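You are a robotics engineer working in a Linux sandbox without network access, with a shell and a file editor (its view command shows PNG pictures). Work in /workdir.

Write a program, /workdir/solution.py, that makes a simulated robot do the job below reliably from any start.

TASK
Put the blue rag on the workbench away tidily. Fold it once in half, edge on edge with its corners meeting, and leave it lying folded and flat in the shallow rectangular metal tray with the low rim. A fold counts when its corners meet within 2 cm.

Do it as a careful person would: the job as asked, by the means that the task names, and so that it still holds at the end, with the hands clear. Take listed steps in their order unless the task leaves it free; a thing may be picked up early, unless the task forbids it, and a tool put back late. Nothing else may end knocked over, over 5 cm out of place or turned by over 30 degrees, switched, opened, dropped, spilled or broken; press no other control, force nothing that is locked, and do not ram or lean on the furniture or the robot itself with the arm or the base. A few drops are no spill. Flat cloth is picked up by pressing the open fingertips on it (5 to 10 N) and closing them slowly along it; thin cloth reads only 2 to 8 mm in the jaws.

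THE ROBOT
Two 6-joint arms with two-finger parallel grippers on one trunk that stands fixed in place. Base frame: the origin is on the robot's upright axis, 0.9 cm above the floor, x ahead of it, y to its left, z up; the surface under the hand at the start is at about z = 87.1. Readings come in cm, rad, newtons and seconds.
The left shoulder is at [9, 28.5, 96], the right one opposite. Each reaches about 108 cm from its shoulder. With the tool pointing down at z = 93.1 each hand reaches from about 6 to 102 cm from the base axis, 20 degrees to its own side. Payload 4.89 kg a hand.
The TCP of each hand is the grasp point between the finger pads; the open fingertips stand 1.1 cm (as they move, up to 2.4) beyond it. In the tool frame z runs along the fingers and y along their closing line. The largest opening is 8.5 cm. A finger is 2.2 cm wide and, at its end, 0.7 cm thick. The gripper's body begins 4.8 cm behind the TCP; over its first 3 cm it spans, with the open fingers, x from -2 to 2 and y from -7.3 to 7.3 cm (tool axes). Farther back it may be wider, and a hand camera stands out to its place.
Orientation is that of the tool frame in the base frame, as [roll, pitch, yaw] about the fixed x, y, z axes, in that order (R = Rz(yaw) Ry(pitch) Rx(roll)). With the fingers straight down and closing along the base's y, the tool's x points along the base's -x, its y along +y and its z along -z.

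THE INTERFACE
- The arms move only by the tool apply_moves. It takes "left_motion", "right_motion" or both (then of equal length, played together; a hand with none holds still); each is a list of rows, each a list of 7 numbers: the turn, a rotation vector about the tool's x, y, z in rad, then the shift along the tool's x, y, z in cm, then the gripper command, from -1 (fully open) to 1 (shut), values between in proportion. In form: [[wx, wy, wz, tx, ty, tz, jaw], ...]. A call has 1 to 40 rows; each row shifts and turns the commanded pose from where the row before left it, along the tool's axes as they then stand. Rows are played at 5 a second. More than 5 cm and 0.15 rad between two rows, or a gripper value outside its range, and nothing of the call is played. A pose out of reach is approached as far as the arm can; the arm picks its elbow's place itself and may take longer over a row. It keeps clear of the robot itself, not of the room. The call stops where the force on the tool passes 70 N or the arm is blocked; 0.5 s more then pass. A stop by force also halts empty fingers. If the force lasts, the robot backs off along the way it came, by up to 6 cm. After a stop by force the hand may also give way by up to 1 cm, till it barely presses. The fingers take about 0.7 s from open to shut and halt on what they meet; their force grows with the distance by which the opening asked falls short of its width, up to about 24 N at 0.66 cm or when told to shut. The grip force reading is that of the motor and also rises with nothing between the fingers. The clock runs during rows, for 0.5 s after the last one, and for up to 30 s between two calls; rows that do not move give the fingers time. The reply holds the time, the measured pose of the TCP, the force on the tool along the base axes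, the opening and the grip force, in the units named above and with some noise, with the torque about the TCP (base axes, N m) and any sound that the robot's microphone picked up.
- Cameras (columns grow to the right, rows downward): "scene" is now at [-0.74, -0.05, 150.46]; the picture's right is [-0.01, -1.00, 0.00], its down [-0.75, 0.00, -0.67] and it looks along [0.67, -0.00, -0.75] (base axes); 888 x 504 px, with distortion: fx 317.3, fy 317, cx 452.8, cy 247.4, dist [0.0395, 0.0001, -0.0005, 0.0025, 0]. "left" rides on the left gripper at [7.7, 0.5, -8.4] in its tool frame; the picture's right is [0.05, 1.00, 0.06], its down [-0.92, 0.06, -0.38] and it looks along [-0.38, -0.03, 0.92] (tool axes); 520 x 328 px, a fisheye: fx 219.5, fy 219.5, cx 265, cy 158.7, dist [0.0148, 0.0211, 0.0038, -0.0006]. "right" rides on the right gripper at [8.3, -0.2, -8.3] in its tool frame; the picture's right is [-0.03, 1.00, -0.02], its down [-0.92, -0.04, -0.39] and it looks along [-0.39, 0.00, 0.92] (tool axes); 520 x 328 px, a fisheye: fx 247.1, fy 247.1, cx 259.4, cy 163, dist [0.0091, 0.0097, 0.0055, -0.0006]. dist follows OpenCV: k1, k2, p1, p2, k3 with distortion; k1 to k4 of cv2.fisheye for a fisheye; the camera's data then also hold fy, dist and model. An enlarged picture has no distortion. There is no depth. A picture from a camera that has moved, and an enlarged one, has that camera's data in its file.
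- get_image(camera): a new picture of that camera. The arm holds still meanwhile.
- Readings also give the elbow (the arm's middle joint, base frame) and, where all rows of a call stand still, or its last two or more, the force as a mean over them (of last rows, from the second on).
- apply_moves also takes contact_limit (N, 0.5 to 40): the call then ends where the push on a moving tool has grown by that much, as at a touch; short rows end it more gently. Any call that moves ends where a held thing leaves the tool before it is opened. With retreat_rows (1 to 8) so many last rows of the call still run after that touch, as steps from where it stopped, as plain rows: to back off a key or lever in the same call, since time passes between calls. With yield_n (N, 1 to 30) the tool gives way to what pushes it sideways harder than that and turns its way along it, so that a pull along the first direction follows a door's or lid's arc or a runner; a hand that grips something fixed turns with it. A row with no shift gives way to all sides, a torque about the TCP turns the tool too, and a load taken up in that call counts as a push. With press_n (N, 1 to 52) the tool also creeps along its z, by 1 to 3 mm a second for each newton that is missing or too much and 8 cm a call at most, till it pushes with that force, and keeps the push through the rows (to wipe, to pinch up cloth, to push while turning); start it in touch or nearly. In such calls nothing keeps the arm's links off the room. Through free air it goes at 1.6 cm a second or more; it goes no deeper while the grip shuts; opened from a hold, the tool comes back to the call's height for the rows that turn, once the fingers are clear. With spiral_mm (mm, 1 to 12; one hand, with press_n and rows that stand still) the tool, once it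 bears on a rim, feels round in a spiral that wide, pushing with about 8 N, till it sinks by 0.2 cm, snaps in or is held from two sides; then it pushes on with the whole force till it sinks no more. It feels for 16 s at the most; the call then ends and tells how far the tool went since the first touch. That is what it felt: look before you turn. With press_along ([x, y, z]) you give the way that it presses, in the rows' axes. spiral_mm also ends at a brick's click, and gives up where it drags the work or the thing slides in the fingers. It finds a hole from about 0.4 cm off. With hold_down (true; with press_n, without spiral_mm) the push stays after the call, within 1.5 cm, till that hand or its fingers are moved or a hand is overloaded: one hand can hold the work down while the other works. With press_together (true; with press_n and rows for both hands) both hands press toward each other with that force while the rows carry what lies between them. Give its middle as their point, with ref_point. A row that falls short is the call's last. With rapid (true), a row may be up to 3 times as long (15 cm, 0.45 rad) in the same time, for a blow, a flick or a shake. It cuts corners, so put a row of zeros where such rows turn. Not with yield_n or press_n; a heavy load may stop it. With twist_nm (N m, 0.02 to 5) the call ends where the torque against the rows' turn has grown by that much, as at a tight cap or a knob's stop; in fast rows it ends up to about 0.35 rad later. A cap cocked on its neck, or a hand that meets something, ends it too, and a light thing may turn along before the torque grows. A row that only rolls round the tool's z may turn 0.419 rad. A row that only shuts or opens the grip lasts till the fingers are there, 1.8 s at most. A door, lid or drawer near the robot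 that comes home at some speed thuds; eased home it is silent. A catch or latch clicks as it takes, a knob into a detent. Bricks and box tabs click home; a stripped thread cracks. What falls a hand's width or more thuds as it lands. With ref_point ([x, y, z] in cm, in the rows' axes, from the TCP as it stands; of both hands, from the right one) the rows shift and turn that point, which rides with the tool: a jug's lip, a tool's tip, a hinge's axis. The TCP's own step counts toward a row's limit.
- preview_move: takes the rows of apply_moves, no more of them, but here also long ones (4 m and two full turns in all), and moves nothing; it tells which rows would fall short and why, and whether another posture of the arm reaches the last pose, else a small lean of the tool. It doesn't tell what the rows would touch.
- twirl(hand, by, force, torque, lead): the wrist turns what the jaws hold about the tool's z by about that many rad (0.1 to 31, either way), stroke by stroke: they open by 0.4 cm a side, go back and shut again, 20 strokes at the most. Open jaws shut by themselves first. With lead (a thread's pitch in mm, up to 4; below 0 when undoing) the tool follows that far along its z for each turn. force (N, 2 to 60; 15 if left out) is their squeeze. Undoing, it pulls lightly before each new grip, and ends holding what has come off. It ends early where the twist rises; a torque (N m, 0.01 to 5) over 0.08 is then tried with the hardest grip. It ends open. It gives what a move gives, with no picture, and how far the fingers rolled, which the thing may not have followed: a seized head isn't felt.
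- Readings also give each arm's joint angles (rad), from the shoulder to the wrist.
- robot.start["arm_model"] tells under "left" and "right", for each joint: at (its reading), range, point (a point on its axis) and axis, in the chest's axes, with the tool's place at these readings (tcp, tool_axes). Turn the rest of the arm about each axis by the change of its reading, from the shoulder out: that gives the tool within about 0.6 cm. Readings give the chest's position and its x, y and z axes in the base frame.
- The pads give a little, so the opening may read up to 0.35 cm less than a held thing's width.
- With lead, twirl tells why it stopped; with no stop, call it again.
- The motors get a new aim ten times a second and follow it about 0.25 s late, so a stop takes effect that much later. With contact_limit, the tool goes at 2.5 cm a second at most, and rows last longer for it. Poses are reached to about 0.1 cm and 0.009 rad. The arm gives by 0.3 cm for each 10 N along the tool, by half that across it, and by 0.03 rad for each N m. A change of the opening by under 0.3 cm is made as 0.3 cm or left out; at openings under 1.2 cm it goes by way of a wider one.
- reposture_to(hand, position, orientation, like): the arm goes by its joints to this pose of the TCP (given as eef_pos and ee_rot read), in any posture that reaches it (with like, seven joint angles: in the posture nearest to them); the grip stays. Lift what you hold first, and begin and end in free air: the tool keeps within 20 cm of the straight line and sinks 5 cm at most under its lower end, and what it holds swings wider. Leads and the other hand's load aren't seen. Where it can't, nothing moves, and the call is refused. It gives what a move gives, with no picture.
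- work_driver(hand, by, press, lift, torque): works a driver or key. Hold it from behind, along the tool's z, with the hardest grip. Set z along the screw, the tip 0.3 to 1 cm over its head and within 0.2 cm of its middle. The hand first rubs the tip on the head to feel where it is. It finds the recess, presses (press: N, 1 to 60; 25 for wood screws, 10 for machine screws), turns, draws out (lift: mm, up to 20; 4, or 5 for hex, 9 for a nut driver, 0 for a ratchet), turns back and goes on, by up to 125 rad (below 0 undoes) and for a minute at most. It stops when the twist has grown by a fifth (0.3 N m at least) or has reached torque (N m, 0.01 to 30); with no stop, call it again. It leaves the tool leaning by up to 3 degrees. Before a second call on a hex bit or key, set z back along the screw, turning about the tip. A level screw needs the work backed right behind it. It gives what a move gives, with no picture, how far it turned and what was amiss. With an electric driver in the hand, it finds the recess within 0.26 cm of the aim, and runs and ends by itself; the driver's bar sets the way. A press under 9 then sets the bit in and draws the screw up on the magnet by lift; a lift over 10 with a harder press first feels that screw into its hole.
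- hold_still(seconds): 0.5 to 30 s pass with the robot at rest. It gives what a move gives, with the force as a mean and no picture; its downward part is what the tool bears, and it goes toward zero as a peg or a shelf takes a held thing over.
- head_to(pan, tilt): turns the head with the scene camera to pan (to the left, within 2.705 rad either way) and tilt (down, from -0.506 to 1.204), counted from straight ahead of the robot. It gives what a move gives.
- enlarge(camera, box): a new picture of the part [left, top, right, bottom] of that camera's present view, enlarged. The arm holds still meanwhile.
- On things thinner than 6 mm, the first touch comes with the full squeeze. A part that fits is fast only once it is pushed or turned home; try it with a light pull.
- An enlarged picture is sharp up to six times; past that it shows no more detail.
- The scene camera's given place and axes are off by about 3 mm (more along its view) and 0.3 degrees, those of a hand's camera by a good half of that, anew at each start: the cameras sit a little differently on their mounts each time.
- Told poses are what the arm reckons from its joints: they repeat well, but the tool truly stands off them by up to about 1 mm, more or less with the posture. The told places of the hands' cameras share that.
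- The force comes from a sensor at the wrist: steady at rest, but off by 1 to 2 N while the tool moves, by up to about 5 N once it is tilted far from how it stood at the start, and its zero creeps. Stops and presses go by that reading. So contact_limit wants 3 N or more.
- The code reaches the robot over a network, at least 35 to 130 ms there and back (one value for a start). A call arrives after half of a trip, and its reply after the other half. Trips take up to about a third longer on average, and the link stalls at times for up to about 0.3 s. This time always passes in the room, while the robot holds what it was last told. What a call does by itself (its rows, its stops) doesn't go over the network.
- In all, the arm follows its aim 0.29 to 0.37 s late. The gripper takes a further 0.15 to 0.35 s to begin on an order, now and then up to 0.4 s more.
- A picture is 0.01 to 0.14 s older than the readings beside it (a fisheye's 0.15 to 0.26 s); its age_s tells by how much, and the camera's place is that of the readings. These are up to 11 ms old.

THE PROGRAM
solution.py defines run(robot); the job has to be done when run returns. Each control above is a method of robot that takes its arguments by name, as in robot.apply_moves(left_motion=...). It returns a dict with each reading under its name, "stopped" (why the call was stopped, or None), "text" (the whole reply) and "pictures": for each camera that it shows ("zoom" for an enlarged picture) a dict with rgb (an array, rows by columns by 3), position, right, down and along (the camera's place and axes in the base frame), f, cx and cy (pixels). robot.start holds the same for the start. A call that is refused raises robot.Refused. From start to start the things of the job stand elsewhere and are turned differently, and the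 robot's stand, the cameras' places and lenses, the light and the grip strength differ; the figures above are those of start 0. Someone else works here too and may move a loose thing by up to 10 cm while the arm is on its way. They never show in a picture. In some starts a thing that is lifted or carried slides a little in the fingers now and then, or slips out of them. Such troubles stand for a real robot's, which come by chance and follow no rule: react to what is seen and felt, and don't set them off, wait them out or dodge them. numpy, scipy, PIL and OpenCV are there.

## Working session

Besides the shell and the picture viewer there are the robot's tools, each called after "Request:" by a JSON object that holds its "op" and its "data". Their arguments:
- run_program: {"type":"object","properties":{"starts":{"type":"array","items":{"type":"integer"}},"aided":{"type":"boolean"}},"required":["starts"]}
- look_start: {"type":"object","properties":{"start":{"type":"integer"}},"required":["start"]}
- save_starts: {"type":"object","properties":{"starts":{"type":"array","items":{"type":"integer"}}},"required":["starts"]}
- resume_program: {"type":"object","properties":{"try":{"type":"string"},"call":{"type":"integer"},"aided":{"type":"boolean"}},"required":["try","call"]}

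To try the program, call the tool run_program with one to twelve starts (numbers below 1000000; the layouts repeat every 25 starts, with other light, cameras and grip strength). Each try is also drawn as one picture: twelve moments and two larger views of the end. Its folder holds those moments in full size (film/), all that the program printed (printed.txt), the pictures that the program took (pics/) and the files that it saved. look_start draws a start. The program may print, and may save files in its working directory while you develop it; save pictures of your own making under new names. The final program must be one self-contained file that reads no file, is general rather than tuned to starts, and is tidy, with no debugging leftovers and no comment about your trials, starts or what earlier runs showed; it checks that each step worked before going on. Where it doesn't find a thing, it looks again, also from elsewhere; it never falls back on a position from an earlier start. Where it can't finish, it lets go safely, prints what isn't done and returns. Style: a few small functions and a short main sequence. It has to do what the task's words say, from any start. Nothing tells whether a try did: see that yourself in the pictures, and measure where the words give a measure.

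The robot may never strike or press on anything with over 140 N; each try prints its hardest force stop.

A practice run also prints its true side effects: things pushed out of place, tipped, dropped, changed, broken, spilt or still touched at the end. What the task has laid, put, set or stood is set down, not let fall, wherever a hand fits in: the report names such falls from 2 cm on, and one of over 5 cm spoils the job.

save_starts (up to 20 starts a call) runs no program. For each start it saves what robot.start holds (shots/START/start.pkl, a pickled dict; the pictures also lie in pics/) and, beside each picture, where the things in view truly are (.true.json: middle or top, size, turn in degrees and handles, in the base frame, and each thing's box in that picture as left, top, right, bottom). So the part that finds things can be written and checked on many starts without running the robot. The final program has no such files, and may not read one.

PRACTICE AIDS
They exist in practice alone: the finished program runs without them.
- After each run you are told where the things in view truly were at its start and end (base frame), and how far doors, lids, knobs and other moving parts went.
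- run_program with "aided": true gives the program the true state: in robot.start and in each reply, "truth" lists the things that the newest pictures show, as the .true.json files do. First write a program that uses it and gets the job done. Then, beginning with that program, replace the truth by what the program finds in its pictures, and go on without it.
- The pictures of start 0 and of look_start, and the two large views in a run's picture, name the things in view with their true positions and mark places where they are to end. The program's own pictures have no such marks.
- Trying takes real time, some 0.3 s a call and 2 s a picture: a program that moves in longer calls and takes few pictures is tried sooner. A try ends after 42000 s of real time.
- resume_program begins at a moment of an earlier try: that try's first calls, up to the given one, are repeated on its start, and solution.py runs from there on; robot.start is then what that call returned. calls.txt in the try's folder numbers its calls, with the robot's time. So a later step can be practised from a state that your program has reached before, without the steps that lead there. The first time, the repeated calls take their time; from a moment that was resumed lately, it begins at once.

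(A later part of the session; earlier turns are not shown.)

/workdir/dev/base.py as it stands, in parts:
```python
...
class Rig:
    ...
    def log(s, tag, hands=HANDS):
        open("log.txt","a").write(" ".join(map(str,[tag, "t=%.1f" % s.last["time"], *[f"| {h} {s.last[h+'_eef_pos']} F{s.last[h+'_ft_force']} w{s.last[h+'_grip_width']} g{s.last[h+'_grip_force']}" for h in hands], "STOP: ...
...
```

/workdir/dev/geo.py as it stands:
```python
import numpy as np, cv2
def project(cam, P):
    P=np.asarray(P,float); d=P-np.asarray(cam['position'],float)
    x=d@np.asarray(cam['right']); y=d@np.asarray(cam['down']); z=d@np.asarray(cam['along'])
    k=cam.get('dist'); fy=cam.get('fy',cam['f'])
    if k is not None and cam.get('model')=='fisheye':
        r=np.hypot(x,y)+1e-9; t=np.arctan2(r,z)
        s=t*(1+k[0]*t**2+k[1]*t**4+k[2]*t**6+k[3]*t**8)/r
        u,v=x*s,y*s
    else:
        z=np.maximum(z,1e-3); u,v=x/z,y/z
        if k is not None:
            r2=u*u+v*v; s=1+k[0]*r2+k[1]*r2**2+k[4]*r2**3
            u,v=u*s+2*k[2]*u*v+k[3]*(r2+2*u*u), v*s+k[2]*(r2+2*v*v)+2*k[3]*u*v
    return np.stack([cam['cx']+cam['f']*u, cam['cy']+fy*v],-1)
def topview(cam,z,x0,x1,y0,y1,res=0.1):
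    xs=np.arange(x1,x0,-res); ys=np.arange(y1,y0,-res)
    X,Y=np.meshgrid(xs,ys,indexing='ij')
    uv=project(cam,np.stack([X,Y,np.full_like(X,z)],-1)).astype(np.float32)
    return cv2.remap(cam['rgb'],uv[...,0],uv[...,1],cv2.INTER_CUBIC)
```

Request:
{"op": "run_program", "data": {"starts": [26,27,29,30,31,32,34,35,37,11], "aided": true}}

```text
start 26: the program ran to its end; ended at 9 s after 14 calls; force stops 0; side effects: none; picture: runs/007_start26/film.png
truly, at the start (base frame, cm): blue rag middle [73.1, -4.6, 88.0], its own corners [[60.1, -16.3, 88.0], [83.9, -17.7, 88.0], [85.6, 6.4, 88.0], [61.7, 7.8, 88.1]], 100% lying open; hatch lid pan top [70.7, -35.1, 88.1], turned -10.0 degrees; rough welded bracket middle [66.9, 36.2, 88.6], turned -19.0 degrees; hatch lid pan middle [70.7, -35.1, 88.7], turned -10.0 degrees; rough welded bracket middle [77.5, 45.0, 88.6], turned 5.0 degrees; sander switch middle [86.2, 38.3, 92.2], turned to -0.0 degrees (shut 0.0, open 36.0)
truly, at the end (base frame, cm): blue rag middle [73.1, -4.6, 88.0], its own corners [[60.1, -16.3, 88.0], [83.9, -17.7, 88.0], [85.6, 6.4, 88.0], [61.7, 7.8, 88.1]], 100% lying open; hatch lid pan top [70.7, -35.1, 88.1], turned -10.0 degrees; rough welded bracket middle [66.9, 36.2, 88.6], turned -19.0 degrees; hatch lid pan middle [70.7, -35.1, 88.7], turned -10.0 degrees; hand brush middle [96.2, -31.0, 91.8], turned -2.0 degrees; rough welded bracket middle [77.5, 45.0, 88.6], turned 5.0 degrees; sander switch middle [86.2, 38.3, 92.2], turned to -0.0 degrees (shut 0.0, open 36.0)
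truly, parts that move: sander switch turns from 0 (shut) to 36 (open) degrees: -0 at the start, -0 to -0 on the way, -0 at the end; sanding disc turns from 0 (shut) to 360 (open) degrees: 0 at the start, 0 to 0 on the way, 0 at the end; parts scale tare button slides from 0 (shut) to 2 (open) mm: -0 at the start, -0 to -0 on the way, -0 at the end

start 27: the program ran to its end; ended at 8 s after 14 calls; force stops 0; side effects: rag has a corner folded over; picture: runs/007_start27/film.png
truly, at the start (base frame, cm): blue rag middle [72.5, 2.1, 88.4], its own corners [[61.8, -9.9, 88.3], [85.6, -8.1, 88.3], [73.9, -0.9, 88.8], [61.1, 14.2, 88.3]], 80% lying open; hatch lid pan top [74.3, -24.0, 88.3], turned -11.0 degrees; rough welded bracket middle [71.9, 42.2, 88.8], turned -20.0 degrees; hatch lid pan middle [74.3, -24.0, 89.0], turned -11.0 degrees; rough welded bracket middle [63.0, 53.7, 88.8], turned -31.0 degrees; sander switch middle [80.1, 47.5, 92.4], turned to -0.0 degrees (shut 0.0, open 36.0)
truly, at the end (base frame, cm): blue rag middle [72.5, 2.1, 88.4], its own corners [[61.8, -9.9, 88.3], [85.6, -8.1, 88.3], [73.9, -0.9, 88.8], [61.1, 14.2, 88.3]], 80% lying open; hatch lid pan top [74.3, -24.0, 88.3], turned -11.0 degrees; hatch lid pan middle [74.3, -24.0, 89.0], turned -11.0 degrees; rough welded bracket middle [71.9, 42.2, 88.8], turned -20.0 degrees; rough welded bracket middle [63.0, 53.7, 88.8], turned -31.0 degrees; hand brush middle [99.4, -14.0, 92.1], turned 6.0 degrees; sander switch middle [80.1, 47.5, 92.4], turned to -0.0 degrees (shut 0.0, open 36.0); parts bin middle [102.3, -1.4, 94.4], turned -82.0 degrees
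truly, parts that move: sander switch turns from 0 (shut) to 36 (open) degrees: -0 at the start, -0 to -0 on the way, -0 at the end; sanding disc turns from 0 (shut) to 360 (open) degrees: 0 at the start, 0 to 0 on the way, 0 at the end; parts scale tare button slides from 0 (shut) to 2 (open) mm: -0 at the start, -0 to -0 on the way, -0 at the end

start 29: the program ran to its end; ended at 8 s after 14 calls; force stops 0; side effects: none; picture: runs/007_start29/film.png
truly, at the start (base frame, cm): blue rag middle [73.4, -2.1, 87.8], its own corners [[62.1, -14.3, 87.5], [80.1, -15.7, 87.5], [85.8, 7.6, 87.5], [62.2, 9.9, 87.6]], 92% lying open; hatch lid pan top [75.2, -28.2, 87.6], turned 7.0 degrees; hatch lid pan middle [75.2, -28.2, 88.3], turned 7.0 degrees; rough welded bracket middle [74.3, 38.4, 88.1], turned 31.0 degrees; rough welded bracket middle [66.3, 55.1, 88.1], turned -12.0 degrees; parts scale tare button middle [92.6, 20.9, 89.4], slid to -0.0 (shut 0.0, open 0.2); hand brush middle [99.5, -20.5, 91.3], turned 2.0 degrees; sanding disc middle [94.4, 42.6, 100.0], turned to 0.0 degrees (shut 0.0, open 360.0)
truly, at the end (base frame, cm): blue rag middle [73.4, -2.1, 87.8], its own corners [[62.1, -14.3, 87.5], [80.1, -15.7, 87.5], [85.8, 7.6, 87.5], [62.2, 9.9, 87.6]], 92% lying open; hatch lid pan top [75.2, -28.2, 87.6], turned 7.0 degrees; hatch lid pan middle [75.2, -28.2, 88.3], turned 7.0 degrees; rough welded bracket middle [74.3, 38.4, 88.1], turned 31.0 degrees; hand brush middle [99.5, -20.5, 91.3], turned 2.0 degrees; rough welded bracket middle [66.3, 55.1, 88.1], turned -12.0 degrees; sander switch middle [83.9, 42.2, 91.7], turned to -0.0 degrees (shut 0.0, open 36.0); parts bin middle [101.7, -4.8, 93.7], turned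 -90.0 degrees
truly, parts that move: parts scale tare button slides from 0 (shut) to 2 (open) mm: -0 at the start, -0 to -0 on the way, -0 at the end; sanding disc turns from 0 (shut) to 360 (open) degrees: 0 at the start, 0 to 0 on the way, 0 at the end; sander switch turns from 0 (shut) to 36 (open) degrees: -0 at the start, -0 to -0 on the way, -0 at the end

start 30: the program ran to its end; ended at 11 s after 14 calls; force stops 0; side effects: none; picture: runs/007_start30/film.png
truly, at the start (base frame, cm): blue rag middle [75.7, 1.4, 88.6], its own corners [[65.4, -12.8, 88.5], [77.9, 4.0, 89.5], [87.2, 12.9, 88.5], [63.4, 11.3, 88.6]], 85% lying open; hatch lid pan top [68.8, -31.9, 88.6], turned 80.0 degrees; hatch lid pan middle [68.8, -31.9, 89.2], turned 80.0 degrees; rough welded bracket middle [70.3, 39.2, 89.1], turned 55.0 degrees
truly, at the end (base frame, cm): blue rag middle [75.7, 1.4, 88.6], its own corners [[65.4, -12.8, 88.5], [77.9, 4.0, 89.5], [87.2, 12.9, 88.5], [63.4, 11.3, 88.6]], 85% lying open; hatch lid pan top [68.8, -31.9, 88.6], turned 80.0 degrees; hatch lid pan middle [68.8, -31.9, 89.2], turned 80.0 degrees; rough welded bracket middle [70.3, 39.2, 89.1], turned 55.0 degrees; rough welded bracket middle [65.8, 56.3, 89.1], turned 47.0 degrees; sander switch middle [83.6, 44.9, 92.7], turned to -0.0 degrees (shut 0.0, open 36.0)
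truly, parts that move: parts scale tare button slides from 0 (shut) to 2 (open) mm: -0 at the start, -0 to -0 on the way, -0 at the end; sanding disc turns from 0 (shut) to 360 (open) degrees: 0 at the start, 0 to 0 on the way, 0 at the end; sander switch turns from 0 (shut) to 36 (open) degrees: -0 at the start, -0 to -0 on the way, -0 at the end

start 31: the program ran to its end; ended at 10 s after 14 calls; force stops 0; side effects: none; picture: runs/007_start31/film.png
truly, at the start (base frame, cm): blue rag middle [79.9, -0.1, 89.0], its own corners [[67.8, -12.8, 89.0], [91.7, -12.3, 89.1], [91.5, 11.8, 89.0], [67.6, 11.4, 89.1]], 100% lying open; hatch lid pan top [76.0, -33.2, 89.1], turned -74.0 degrees; hatch lid pan middle [76.0, -33.2, 89.8], turned -74.0 degrees; rough welded bracket middle [75.8, 39.1, 89.6], turned 35.0 degrees
truly, at the end (base frame, cm): blue rag middle [79.9, -0.1, 89.0], its own corners [[67.8, -12.8, 89.0], [91.7, -12.3, 89.1], [91.5, 11.8, 89.0], [67.6, 11.4, 89.1]], 100% lying open; hatch lid pan top [76.0, -33.2, 89.1], turned -74.0 degrees; hatch lid pan middle [76.0, -33.2, 89.8], turned -74.0 degrees; rough welded bracket middle [75.8, 39.1, 89.6], turned 35.0 degrees; hand brush middle [104.9, -28.0, 92.8], turned 2.0 degrees; rough welded bracket middle [74.8, 56.7, 89.6], turned -11.0 degrees
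truly, parts that move: sander switch turns from 0 (shut) to 36 (open) degrees: -0 at the start, -0 to -0 on the way, -0 at the end; sanding disc turns from 0 (shut) to 360 (open) degrees: 0 at the start, 0 to 0 on the way, 0 at the end; parts scale tare button slides from 0 (shut) to 2 (open) mm: -0 at the start, -0 to -0 on the way, -0 at the end

start 32: the program ran to its end; ended at 9 s after 14 calls; force stops 0; side effects: none; picture: runs/007_start32/film.png
truly, at the start (base frame, cm): blue rag middle [75.0, 11.3, 87.4], its own corners [[64.6, -1.9, 87.3], [88.3, 1.5, 87.3], [79.4, 11.0, 87.5], [62.5, 22.2, 87.4]], 86% lying open; hatch lid pan top [77.2, -22.4, 87.4], turned 3.0 degrees; rough welded bracket middle [66.4, 53.8, 87.8], turned 42.0 degrees; sander switch middle [78.2, 56.6, 91.5], turned to -0.0 degrees (shut 0.0, open 36.0); sanding disc middle [88.6, 58.6, 99.7], turned to 0.0 degrees (shut 0.0, open 360.0); hatch lid pan middle [77.2, -22.4, 88.0], turned 3.0 degrees; rough welded bracket middle [61.5, 67.8, 87.8], turned -33.0 degrees
truly, at the end (base frame, cm): blue rag middle [75.0, 11.3, 87.4], its own corners [[64.6, -1.9, 87.3], [88.3, 1.5, 87.3], [79.4, 11.0, 87.5], [62.5, 22.2, 87.4]], 86% lying open; hatch lid pan top [77.2, -22.4, 87.4], turned 3.0 degrees; hatch lid pan middle [77.2, -22.4, 88.0], turned 3.0 degrees; rough welded bracket middle [66.4, 53.8, 87.8], turned 42.0 degrees; hand brush middle [103.4, -11.9, 91.1], turned 10.0 degrees; sander switch middle [78.2, 56.6, 91.5], turned to -0.0 degrees (shut 0.0, open 36.0)
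truly, parts that move: sander switch turns from 0 (shut) to 36 (open) degrees: -0 at the start, -0 to -0 on the way, -0 at the end; sanding disc turns from 0 (shut) to 360 (open) degrees: 0 at the start, 0 to 0 on the way, 0 at the end; parts scale tare button slides from 0 (shut) to 2 (open) mm: -0 at the start, -0 to -0 on the way, -0 at the end

start 34: the program ran to its end; ended at 10 s after 14 calls; force stops 0; side effects: none; picture: runs/007_start34/film.png
truly, at the start (base frame, cm): blue rag middle [78.0, 1.3, 87.8], its own corners [[65.9, -11.3, 87.8], [89.8, -11.0, 87.8], [89.6, 13.2, 87.8], [65.7, 12.8, 87.8]], 100% lying open; hatch lid pan top [73.4, -28.9, 87.9], turned -79.0 degrees; rough welded bracket middle [70.4, 36.5, 88.3], turned 64.0 degrees; hatch lid pan middle [73.4, -28.9, 88.5], turned -79.0 degrees; rough welded bracket middle [79.5, 51.2, 88.3], turned -23.0 degrees
truly, at the end (base frame, cm): blue rag middle [78.0, 1.3, 87.8], its own corners [[65.9, -11.3, 87.8], [89.8, -11.0, 87.8], [89.6, 13.2, 87.8], [65.7, 12.8, 87.8]], 100% lying open; hatch lid pan top [73.4, -28.9, 87.9], turned -79.0 degrees; hatch lid pan middle [73.4, -28.9, 88.5], turned -79.0 degrees; rough welded bracket middle [70.4, 36.5, 88.3], turned 64.0 degrees; hand brush middle [103.0, -24.7, 91.6], turned 2.0 degrees; rough welded bracket middle [79.5, 51.2, 88.3], turned -23.0 degrees
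truly, parts that move: parts scale tare button slides from 0 (shut) to 2 (open) mm: -0 at the start, -0 to -0 on the way, -0 at the end; sanding disc turns from 0 (shut) to 360 (open) degrees: 0 at the start, 0 to 0 on the way, 0 at the end; sander switch turns from 0 (shut) to 36 (open) degrees: -0 at the start, -0 to -0 on the way, -0 at the end

start 35: the program ran to its end; ended at 9 s after 14 calls; force stops 0; side effects: none; picture: runs/007_start35/film.png
truly, at the start (base frame, cm): blue rag middle [79.9, 8.3, 87.8], its own corners [[71.1, -7.0, 87.5], [93.9, 0.4, 87.5], [86.4, 23.1, 87.5], [67.3, 16.8, 87.6]], 93% lying open; hatch lid pan top [84.1, -25.2, 87.6], turned 7.0 degrees; rough welded bracket middle [67.1, 45.3, 88.1], turned 48.0 degrees; sander switch middle [85.2, 50.5, 91.7], turned to -0.0 degrees (shut 0.0, open 36.0); rough welded bracket middle [74.6, 56.7, 88.1], turned -14.0 degrees; parts scale tare button middle [95.6, 21.3, 89.4], slid to -0.0 (shut 0.0, open 0.2); hatch lid pan middle [84.1, -25.2, 88.2], turned 7.0 degrees; sanding disc middle [95.7, 52.1, 100.0], turned to 0.0 degrees (shut 0.0, open 360.0)
truly, at the end (base frame, cm): blue rag middle [79.9, 8.3, 87.8], its own corners [[71.1, -7.0, 87.5], [93.9, 0.4, 87.5], [86.4, 23.1, 87.5], [67.3, 16.8, 87.6]], 93% lying open; hatch lid pan top [84.1, -25.2, 87.6], turned 7.0 degrees; hatch lid pan middle [84.1, -25.2, 88.2], turned 7.0 degrees; rough welded bracket middle [67.1, 45.3, 88.1], turned 48.0 degrees; hand brush middle [108.1, -17.1, 91.3], turned 8.0 degrees; rough welded bracket middle [74.6, 56.7, 88.1], turned -14.0 degrees
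truly, parts that move: sander switch turns from 0 (shut) to 36 (open) degrees: -0 at the start, -0 to -0 on the way, -0 at the end; parts scale tare button slides from 0 (shut) to 2 (open) mm: -0 at the start, -0 to -0 on the way, -0 at the end; sanding disc turns from 0 (shut) to 360 (open) degrees: 0 at the start, 0 to 0 on the way, 0 at the end

start 37: the program ran to its end; ended at 9 s after 14 calls; force stops 0; side effects: none; picture: runs/007_start37/film.png
truly, at the start (base frame, cm): blue rag middle [78.7, 1.1, 87.6], its own corners [[66.2, -11.0, 87.5], [90.1, -11.3, 87.5], [90.2, 12.8, 87.5], [71.7, 6.4, 88.1]], 98% lying open; hatch lid pan top [68.2, -28.3, 87.5], turned -23.0 degrees; hatch lid pan middle [68.2, -28.3, 88.2], turned -23.0 degrees; rough welded bracket middle [77.3, 45.8, 88.0], turned 22.0 degrees
truly, at the end (base frame, cm): blue rag middle [78.7, 1.1, 87.6], its own corners [[66.2, -11.0, 87.5], [90.1, -11.3, 87.5], [90.2, 12.8, 87.5], [71.7, 6.4, 88.1]], 98% lying open; hatch lid pan top [68.2, -28.3, 87.5], turned -23.0 degrees; hatch lid pan middle [68.2, -28.3, 88.2], turned -23.0 degrees; rough welded bracket middle [77.3, 45.8, 88.0], turned 22.0 degrees
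truly, parts that move: parts scale tare button slides from 0 (shut) to 2 (open) mm: -0 at the start, -0 to -0 on the way, -0 at the end; sanding disc turns from 0 (shut) to 360 (open) degrees: 0 at the start, 0 to 0 on the way, 0 at the end; sander switch turns from 0 (shut) to 36 (open) degrees: -0 at the start, -0 to -0 on the way, -0 at the end

start 11: the program ran to its end; ended at 8 s after 14 calls; force stops 0; side effects: none; picture: runs/007_start11/film.png
truly, at the start (base frame, cm): blue rag middle [77.1, -0.1, 88.1], its own corners [[64.6, -12.4, 88.1], [88.5, -12.8, 88.1], [89.1, 11.4, 88.1], [65.2, 11.8, 88.1]], 100% lying open; hatch lid pan top [74.4, -27.7, 88.2], turned 6.0 degrees; hatch lid pan middle [74.4, -27.7, 88.8], turned 6.0 degrees; rough welded bracket middle [71.5, 41.4, 88.6], turned -2.0 degrees; hand brush middle [101.7, -19.8, 91.9], turned 0.0 degrees
truly, at the end (base frame, cm): blue rag middle [77.1, -0.1, 88.1], its own corners [[64.6, -12.4, 88.1], [88.5, -12.8, 88.1], [89.1, 11.4, 88.1], [65.2, 11.8, 88.1]], 100% lying open; hatch lid pan top [74.4, -27.7, 88.2], turned 6.0 degrees; hatch lid pan middle [74.4, -27.7, 88.8], turned 6.0 degrees; rough welded bracket middle [71.5, 41.4, 88.6], turned -2.0 degrees; hand brush middle [101.7, -19.8, 91.9], turned 0.0 degrees
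truly, parts that move: parts scale tare button slides from 0 (shut) to 2 (open) mm: -0 at the start, -0 to -0 on the way, -0 at the end; sanding disc turns from 0 (shut) to 360 (open) degrees: 0 at the start, 0 to 0 on the way, 0 at the end; sander switch turns from 0 (shut) to 36 (open) degrees: -0 at the start, -0 to -0 on the way, -0 at the end
```

```bash
cd /workdir; mkdir -p data; for d in runs/007_*; do cp $d/D.pkl data/D_${d##*start}.pkl; done; cd dev; cat > v1.py <<'E'
import pickle, glob, cv2, numpy as np
from geo import *
rows=[]
for f in sorted(glob.glob('../data/D_*.pkl')):
    D=pickle.load(open(f,'rb')); t=D['truth']
    rag=[x for x in t if x['name']=='blue rag'][0]; T=[x for x in t if x['name']=='hatch lid pan'][0]['top']
    z=min(c[2] for c in rag['corners']); c=rag['centre']
    tv=lambda k,c,z: topview(D[k][1],z,c[0]-20,c[0]+20,c[1]-20,c[1]+20,1/6)[:240,:240,::-1].copy()
    rows.append(np.hstack([tv('left',c,z),tv('right',c,z),tv('tray',T,z+1.5),tv('scene',T,z+1.5)]))
    print(f[-6:-4],[(D[k][1]['rgb'].shape[:2],round(D[k][1]['f']),D[k][2]) for k in ('left','scene')],list(D['head']))
print({k:v for k,v in D['left'][1].items() if k!='rgb'})
cv2.imwrite('s.png',np.vstack([np.hstack(rows[k:k+2]) for k in range(0,len(rows),2)]))
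E
python3 v1.py | tail -4
```

```text
34 [((520, 520), 398, [81, 0, 309, 181]), ((505, 888), 716, [231, 181, 703, 336])] []
35 [((520, 520), 399, [101, 0, 322, 184]), ((505, 888), 716, [193, 182, 716, 354])] []
37 [((520, 520), 379, [92, 0, 315, 189]), ((505, 888), 717, [195, 177, 728, 351])] []
{'position': array([ 69.43,  13.08, 126.08]), 'right': array([-0.0356,  0.9989,  0.0306]), 'down': array([0.8687, 0.0158, 0.4951]), 'along': array([ 0.4941,  0.0442, -0.8684]), 'f': 379.4, 'cx': 443.8, 'cy': 429.6, 'age_s': 0.228}
```

View /workdir/dev/s.png

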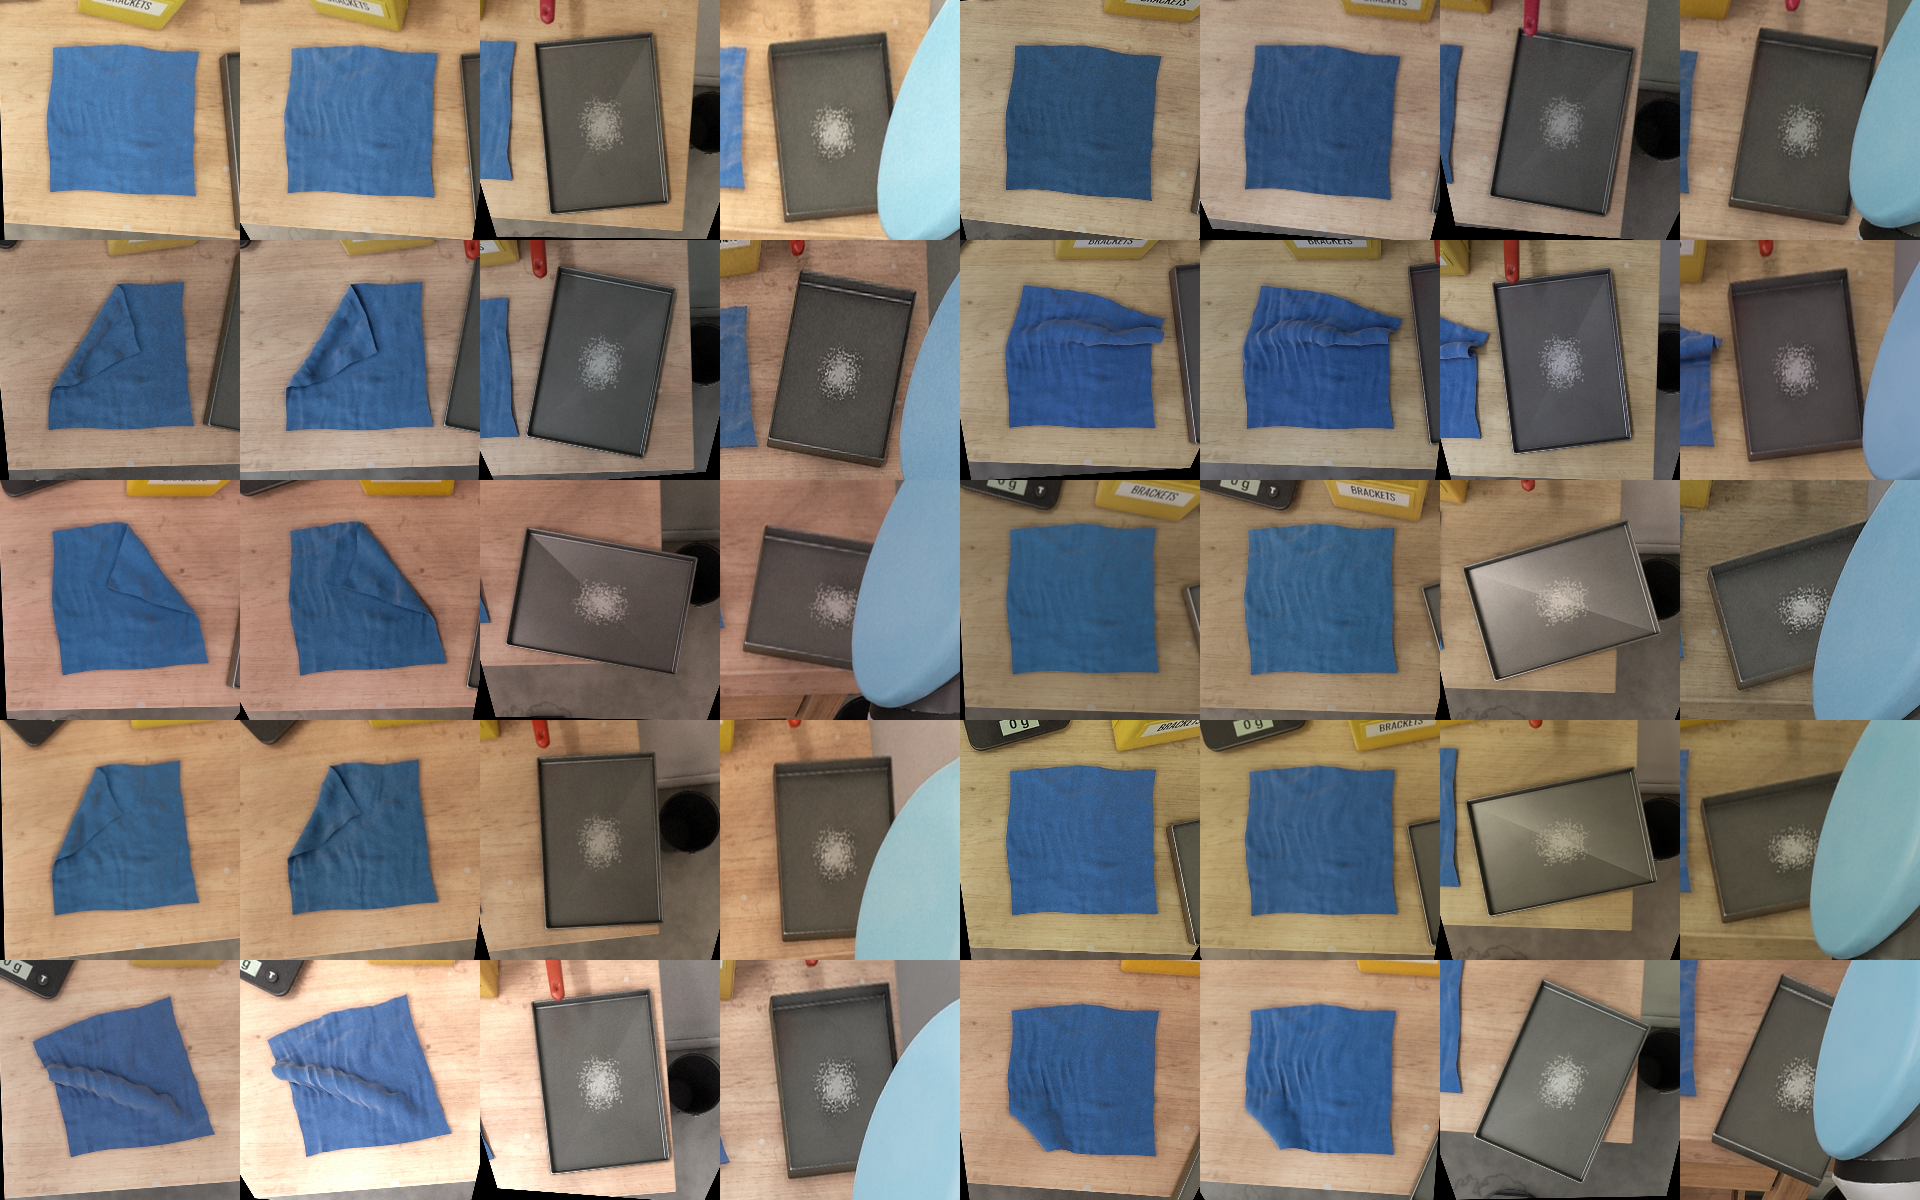

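```bash
cd /workdir; mkdir -p src; cat > src/a_see.py <<'E'
"""Fold the blue rag in half and leave it lying flat in the shallow metal tray.

The program looks, does the step that the rag's state calls for, and looks again:
a rumpled rag is spread, an open one is folded, a folded one is carried to the tray.
Lengths are in cm, angles in rad, places in the base frame.
"""
from dataclasses import dataclass
from itertools import permutations, product

import cv2
import numpy as np
from scipy import ndimage
from scipy.spatial.transform import Rotation

SIDE = {"left": 1, "right": -1}
UP = np.array([0.0, 0.0, 1.0])
AHEAD = np.array([1.0, 0.0])

BENCH_HEIGHTS = np.arange(82.0, 94.0, 0.5)   # searched by stereo, then settled by touch
RAG_SIZE = 24.0                              # nominal; the rag's own size is measured
TRAY_SIZE = np.array([29.0, 20.0])           # nominal, over the rim
RIM_HEIGHT = 1.5

PLAN_ORIGIN = np.array([38.0, -66.0])        # the part of the bench that plan views cover
PLAN_EXTENT = np.array([76.0, 116.0])
CELL = 0.15


class Setback(Exception):
    """A step did not go as planned: let go, look again and carry on from there."""


# ---------------------------------------------------------------- geometry

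def unit(v):
    return v / (np.linalg.norm(v, axis=-1, keepdims=True) + 1e-9)


def dist(a, b):
    return np.linalg.norm(np.subtract(a, b), axis=-1)


def left_of(v):
    return np.array([-v[1], v[0]])


def heading(v):
    return np.arctan2(v[1], v[0])


def direction(angle):
    return np.array([np.cos(angle), np.sin(angle)])


def at_height(xy, z):
    xy = np.asarray(xy, float)
    return np.concatenate([xy, np.full(xy.shape[:-1] + (1,), z)], axis=-1)


def project(picture, points):
    """Pixels at which a picture shows points of the base frame."""
    rays = points - np.asarray(picture["position"])
    x, y, z = (rays @ np.asarray(picture[axis]) for axis in ("right", "down", "along"))
    k = picture.get("dist")
    if picture.get("model") == "fisheye":
        radius = np.hypot(x, y) + 1e-9
        angle = np.arctan2(radius, z)
        scale = angle * np.polyval([*k[3::-1], 1], angle ** 2) / radius
        u, v = x * scale, y * scale
    else:
        u, v = x / np.maximum(z, 0.1), y / np.maximum(z, 0.1)
        if k is not None:
            r2 = u * u + v * v
            scale = np.polyval([k[4], k[1], k[0], 1], r2)
            u, v = (u * scale + 2 * k[2] * u * v + k[3] * (r2 + 2 * u * u),
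                    v * scale + 2 * k[3] * u * v + k[2] * (r2 + 2 * v * v))
    return np.stack([picture["cx"] + picture["f"] * u,
                     picture["cy"] + picture.get("fy", picture["f"]) * v], axis=-1)


def plan_grid(cell=CELL):
    axes = [np.arange(0, extent, cell) for extent in PLAN_EXTENT]
    return np.stack(np.meshgrid(*axes), axis=-1) + PLAN_ORIGIN


def plan_view(picture, z, cell=CELL):
    """The picture laid onto the plane at height z: columns run along x, rows along y."""
    pixels = project(picture, at_height(plan_grid(cell), z)).astype(np.float32)
    return cv2.remap(np.asarray(picture["rgb"], np.uint8), pixels, None, cv2.INTER_LINEAR)


# ---------------------------------------------------------------- the rag in pictures

def blueness(rgb):
    """Well above 0 on the rag, about 0 on grey and black, below 0 on wood."""
    smooth = cv2.GaussianBlur(rgb.astype(np.float32), (0, 0), 1.0)
    return (smooth[..., 2] - smooth[..., 0]) / (smooth[..., 2] + smooth[..., 0] + 30)


def blue_mask(picture, z, cell=CELL):
    return blueness(plan_view(picture, z, cell)) > 0.13


def stereo_height(pictures, heights, cell):
    """The height at which the blue patches of the pictures cover each other best."""
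    def agreement(z):
        masks = [blue_mask(picture, z, cell) for picture in pictures]
        return np.all(masks, axis=0).sum() / (np.any(masks, axis=0).sum() + 1)
    return float(max(heights, key=agreement))


class Rag:
    """The rag's outline from above, counter-clockwise, with its corners and bounding box."""
    SPACING = 0.25

    def __init__(self, contour):
        self.mask = np.zeros(plan_grid().shape[:2], np.uint8)
        cv2.fillPoly(self.mask, [contour], 1)
        points = (contour[:, 0] * CELL + PLAN_ORIGIN).astype(np.float32)
        if cv2.contourArea(points, oriented=True) < 0:
            points = points[::-1].copy()
        moments = cv2.moments(points)
        self.area = moments["m00"]
        self.centre = np.array([moments["m10"], moments["m01"]]) / self.area
        self.width, self.length = sorted(cv2.minAreaRect(points)[1])
        along = np.concatenate([[0], np.cumsum(dist(points[1:], points[:-1]))])
        even = np.arange(0, along[-1], self.SPACING)
        self.outline = np.stack([np.interp(even, along, c) for c in points.T], axis=-1)
        self.angles = self.inner_angles(3.0)
        sharpest = ndimage.minimum_filter1d(self.angles, 21, mode="wrap")
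        self.corners = np.flatnonzero((self.angles == sharpest) & (self.angles < 2.5))
        self.quad = self.largest_quad()
        self.sides = dist(self.quad, np.roll(self.quad, -1, axis=0))

    def inner_angles(self, span):
        steps = round(span / self.SPACING)
        before = np.roll(self.outline, steps, axis=0) - self.outline
        after = np.roll(self.outline, -steps, axis=0) - self.outline
        return (heading(before.T) - heading(after.T)) % (2 * np.pi)

    def largest_quad(self):
        """The four outline points that span most area, from the near right one on."""
        picks = [np.argmax(self.outline @ d) for d in ([-1, -1], [1, -1], [1, 1], [-1, 1])]
        for i in list(range(4)) * 3:
            diagonal = self.outline[picks[i - 1]] - self.outline[picks[(i + 1) % 4]]
            picks[i] = np.argmax(self.outline @ left_of(diagonal))
        quad = self.outline[picks]
        return np.roll(quad, -np.argmin(quad.sum(axis=1)), axis=0)

    def raggedness(self):
        """How far the outline strays from the straight lines between its four corners."""
        quad = self.quad.astype(np.float32)
        return max(abs(cv2.pointPolygonTest(quad, tuple(p), True)) for p in self.outline)

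    def skew(self):
        return abs(dist(self.quad[0], self.quad[2]) - dist(self.quad[1], self.quad[3]))


def find_rag(pictures, z):
    """The largest patch that is blue in all pictures, or None."""
    mask = np.all([blue_mask(picture, z) for picture in pictures], axis=0).astype(np.uint8)
    mask = cv2.morphologyEx(mask, cv2.MORPH_CLOSE, np.ones((3, 3), np.uint8))
    contours, _ = cv2.findContours(mask, cv2.RETR_EXTERNAL, cv2.CHAIN_APPROX_NONE)
    contours = [c for c in contours if 50 < cv2.contourArea(c) * CELL ** 2 < 1.5 * RAG_SIZE ** 2]
    return Rag(max(contours, key=cv2.contourArea)) if contours else None


# ---------------------------------------------------------------- the tray in pictures

@dataclass
class Tray:
    centre: np.ndarray
    axis: np.ndarray
    size: np.ndarray
    score: float

    def margin(self, points):
        """How far the outermost of the points stays inside the rim."""
        local = (points - self.centre) @ np.stack([self.axis, left_of(self.axis)], axis=1)
        return float((self.size / 2 - np.abs(local)).min())


def rim_fits(shade, yaw, cell):
    """The best rectangles of about the tray's size that lie at this yaw."""
    span = int(np.hypot(*shade.shape))
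    turn = cv2.getRotationMatrix2D((0, 0), np.degrees(yaw), 1)
    turn[:, 2] = span / 2 - turn[:, :2] @ np.array(shade.shape[::-1]) / 2
    turned = cv2.warpAffine(shade, turn, (span, span), borderValue=np.nan)
    dy, dx = (np.nan_to_num(np.abs(g)) for g in np.gradient(turned))
    length, width = (0.9 * TRAY_SIZE / cell).astype(int) | 1
    ends = cv2.blur(np.clip((dx - 2 * dy) / 0.15, 0, 1), (3, width))
    flanks = cv2.blur(np.clip((dy - 2 * dx) / 0.15, 0, 1), (length, 3))
    for scale in (0.92, 0.95, 0.98, 1.01, 1.04):
        a, b = np.round(scale * TRAY_SIZE / 2 / cell).astype(int)
        score = (np.roll(ends, a, 1) * np.roll(ends, -a, 1)
                 * np.roll(flanks, b, 0) * np.roll(flanks, -b, 0))
        _, best, _, place = cv2.minMaxLoc(score)
        centre = cv2.invertAffineTransform(turn) @ [*place, 1] * cell + PLAN_ORIGIN
        yield Tray(centre, direction(yaw), 2 * cell * np.array([a, b]), max(best, 0) ** 0.25)


def find_tray(picture, z):
    """The tray by the four straight edges of its rim, or None."""
    cell = 0.25
    grey = plan_view(picture, z + RIM_HEIGHT, cell).mean(axis=2, dtype=np.float32)
    shade = np.where(ndimage.minimum_filter(grey, 3) > 0, np.log(grey + 20), np.nan)

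    def best(yaws):
        return max((t for yaw in yaws for t in rim_fits(shade, yaw, cell)), key=lambda t: t.score)
    rough = best(np.radians(np.arange(-90, 90, 3)))
    tray = best(heading(rough.axis) + np.radians(np.arange(-2, 2.1, 0.5)))
    return tray if tray.score > 0.0 else None


E
cat > dev/v2.py <<'E'
import pickle, glob, time, json
exec(open('/workdir/src/a_see.py').read())
np.set_printoptions(precision=1,suppress=True)
def terr(t,T): return f"{dist(t.centre,T['top'][:2]):.1f}cm {(np.degrees(heading(t.axis))-T['yaw']+90)%180-90:.0f}d s{t.score:.2f}"
for f in sorted(glob.glob('/workdir/data/D_*.pkl')):
    D=pickle.load(open(f,'rb')); t=D['truth']
    rag=[x for x in t if x['name']=='blue rag'][0]; T=[x for x in t if x['name']=='hatch lid pan'][0]
    z0=T['top'][2]-.15
    pics=[D[h][1] for h in SIDE]
    z=stereo_height(pics,BENCH_HEIGHTS,.5); z=stereo_height(pics,z+np.arange(-.5,.51,.1),.25)
    r=find_rag(pics,z0+.1)
    err=[dist(r.outline[r.corners],c[:2]).min() for c in rag['own_corners']]
    t0=time.time(); tr=[terr(find_tray(p,z0),T) for p in (D['tray'][1],D['tray'][0],D['right'][0],D['scene'][1])]
    print(f[-6:-4],f'dz {z-z0:.2f} A{r.area:.0f}',r.sides,f'rag{r.raggedness():.1f} sk{r.skew():.1f}',np.degrees(r.angles[r.corners]).astype(int),np.array(err),'|',*tr,sep=' ')
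print(time.time()-t0)
for i in range(13):
    s=pickle.load(open(f'/workdir/shots/{i}/start.pkl','rb')); t=json.load(open(f'/workdir/shots/{i}/pics/000_scene.true.json'))['things']
    rag=[x for x in t if x['name']=='blue rag'][0]; r=find_rag([s['pictures']['scene']],88)
    print(i,r and r.centre-rag['centre'][:2],end='; ')
E
python3 dev/v2.py
```

```text
11 dz 0.35 A558 [23.3 23.5 23.5 23.6] rag0.9 sk0.2 [85 96 88 83] [0.3 0.5 0.6 0.4] | 0.9cm -0d s0.82 0.8cm -2d s0.51 0.7cm -1d s0.56 1.4cm -0d s0.58
26 dz 0.15 A564 [23.4 23.7 23.6 23.9] rag1.0 sk0.3 [84 96 87 80] [0.1 0.4 0.5 0.2] | 1.2cm 0d s0.78 0.9cm 1d s0.37 0.5cm 0d s0.64 2.0cm 0d s0.57
27 dz 0.55 A430 [23.6 11.1 25.7 23.9] rag2.3 sk6.7 [ 80  83 129  88] [ 0.   0.2 11.6  0.3] | 0.9cm 0d s0.74 0.7cm 0d s0.64 0.6cm -0d s0.71 2.1cm 1d s0.64
29 dz 0.65 A499 [18.  23.4 23.5 23.6] rag2.0 sk1.0 [97 89 80 61] [0.3 0.1 0.3 0.4] | 1.1cm 0d s0.77 0.4cm 0d s0.63 0.1cm 0d s0.71 0.8cm -0d s0.64
30 dz 0.75 A460 [26.7 11.5 23.4 23.7] rag2.0 sk6.4 [ 80 130  96  88] [ 0.2 10.9  0.5  0.4] | 0.7cm 0d s0.52 0.6cm 0d s0.56 0.3cm 0d s0.68 6.2cm -89d s0.25
31 dz 0.45 A566 [23.6 23.8 23.7 23.7] rag1.0 sk0.4 [87 93 86 77] [0.2 0.1 0.3 0.4] | 0.8cm 0d s0.61 0.7cm 1d s0.63 0.4cm 0d s0.62 40.8cm -17d s0.21
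32 dz 0.75 A455 [23.3 13.5 24.8 23.4] rag2.5 sk4.6 [ 83 126  88  79] [0.6 0.5 8.6 0.5] | 0.1cm -0d s0.72 0.3cm -0d s0.67 0.5cm 0d s0.72 1.6cm 1d s0.54
34 dz 0.25 A564 [23.7 23.5 23.5 23.8] rag0.9 sk0.3 [85 98 86 78] [0.1 0.3 0.5 0.3] | 0.7cm 2d s0.67 0.7cm 1d s0.70 0.4cm 1d s0.68 7.9cm 78d s0.21
35 dz 1.25 A491 [23.2 23.1 19.7 23.4] rag1.3 sk2.6 [80 85 92 87] [0.4 0.6 0.5 0.4] | 0.8cm 0d s0.76 0.4cm -0d s0.48 0.4cm 0d s0.66 0.7cm -2d s0.45
37 dz 0.85 A537 [23.7 23.6 23.4 18. ] rag4.2 sk3.9 [ 85  95 133 130  81] [0.3 0.1 0.5 4.4] | 1.0cm 0d s0.66 0.8cm -1d s0.56 30.9cm 22d s0.16 1.0cm 0d s0.36
2.1540205478668213
0 [-1.   0.2]; 1 [0.1 0.2]; 2 [-0.2 -0.9]; 3 [1.4 0.7]; 4 [0.  0.8]; 5 [1.3 1.3]; 6 [2.2 0.1]; 7 [ 0.8 -1. ]; 8 [-0.3  0. ]; 9 [0.6 0.1]; 10 [ 0.2 -0.4]; 11 [0.2 0.4]; 12 [ 0.6 -0.1]; 
```

```bash
cd /workdir; python3 - <<'E'
s=open('src/a_see.py').read()
i=s.index('def find_tray')
s=s[:i]+'''def wall_distance(picture, z, centre, outward, guess, length):
    """How far from the tray's centre a wall stands: both its top and its foot show an edge."""
    shade = np.log(np.asarray(picture["rgb"], np.float32) + 20)
    offsets = guess + np.arange(-1.8, 1.8, 0.05)
    along = np.linspace(-0.4, 0.4, 60)[:, None, None] * length * left_of(outward)
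    points = centre + offsets[:, None] * outward + along
    evidence = 1.0
    for height in (z, z + RIM_HEIGHT):
        pixels = project(picture, at_height(points, height)).astype(np.float32)
        profile = np.median(cv2.remap(shade, pixels, None, cv2.INTER_LINEAR), axis=0)
        edges = np.abs(np.gradient(profile, axis=0)).sum(axis=1)
        evidence = evidence * ndimage.gaussian_filter1d(edges, 3)
    return offsets[np.argmax(evidence)]


def find_tray(picture, z):
    """The tray by the four straight edges of its rim, or None."""
    cell = 0.25
    grey = plan_view(picture, z + RIM_HEIGHT, cell).mean(axis=2, dtype=np.float32)
    shade = np.where(ndimage.minimum_filter(grey, 3) > 0, np.log(grey + 20), np.nan)

    def best(yaws):
        return max((t for yaw in yaws for t in rim_fits(shade, yaw, cell)), key=lambda t: t.score)
    tray = best(np.radians(np.arange(-90, 90, 3)))
    tray = best(heading(tray.axis) + np.radians(np.arange(-2, 2.1, 0.5)))
    if tray.score < 0.33:
        return None
    for i, axis in enumerate((tray.axis, left_of(tray.axis))):
        ahead, behind = (wall_distance(picture, z, tray.centre, sign * axis,
                                       tray.size[i] / 2, tray.size[1 - i]) for sign in (1, -1))
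        tray.centre = tray.centre + axis * (ahead - behind) / 2
        tray.size[i] = ahead + behind
    return tray


'''
open('src/a_see.py','w').write(s)
E
cat > dev/v3.py <<'E'
import pickle, glob, time, json
exec(open('/workdir/src/a_see.py').read())
np.set_printoptions(precision=1,suppress=True)
def terr(t,T): return t and f"{dist(t.centre,T['top'][:2]):.1f}cm {t.size}"
for f in sorted(glob.glob('/workdir/data/D_*.pkl')):
    D=pickle.load(open(f,'rb')); t=D['truth']; T=[x for x in t if x['name']=='hatch lid pan'][0]
    z0=T['top'][2]-.1
    print(f[-6:-4],*[terr(find_tray(p,z0),T) for p in (D['tray'][1],D['tray'][0],D['right'][0])])
s=pickle.load(open('/workdir/shots/0/start.pkl','rb'))['pictures']['scene']
G=np.stack(np.meshgrid(np.arange(0,160,.5),np.arange(-160,0,.5)),-1).reshape(-1,2); uv=project(s,at_height(G,-.9))
for p in [(690,405),(618,262)]: print('wall',G[dist(uv,p).argmin()])
E
python3 dev/v3.py
```

```text
11 0.5cm [28.6 19.6] 0.8cm [29.1 19.2] 0.4cm [28.1 19.1]
26 0.4cm [28.4 19.2] 0.8cm [27.8 20. ] 0.7cm [29.1 19.6]
27 0.4cm [28.8 19.5] 0.4cm [28.6 19.6] 0.4cm [28.9 19.6]
29 0.3cm [28.7 19.7] 0.5cm [28.6 19.5] 0.2cm [28.7 19.2]
30 0.2cm [28.5 19.6] 0.3cm [28.5 19.6] 1.0cm [28.7 21.3]
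31 0.3cm [28.6 19.5] 0.5cm [28.9 19.6] 0.3cm [28.4 19.6]
32 0.1cm [28.4 19.3] 0.2cm [28.5 19.4] 0.3cm [28.5 19.7]
34 0.5cm [28.8 19.6] 0.6cm [28.8 19.5] 0.3cm [28.3 19.6]
35 0.2cm [28.6 19.7] 0.1cm [28.2 19.6] 0.2cm [28.8 19.9]
37 0.4cm [28.6 19.4] 0.5cm [28.5 19.4] None
wall [  42.  -102.5]
wall [ 122. -101.]
```

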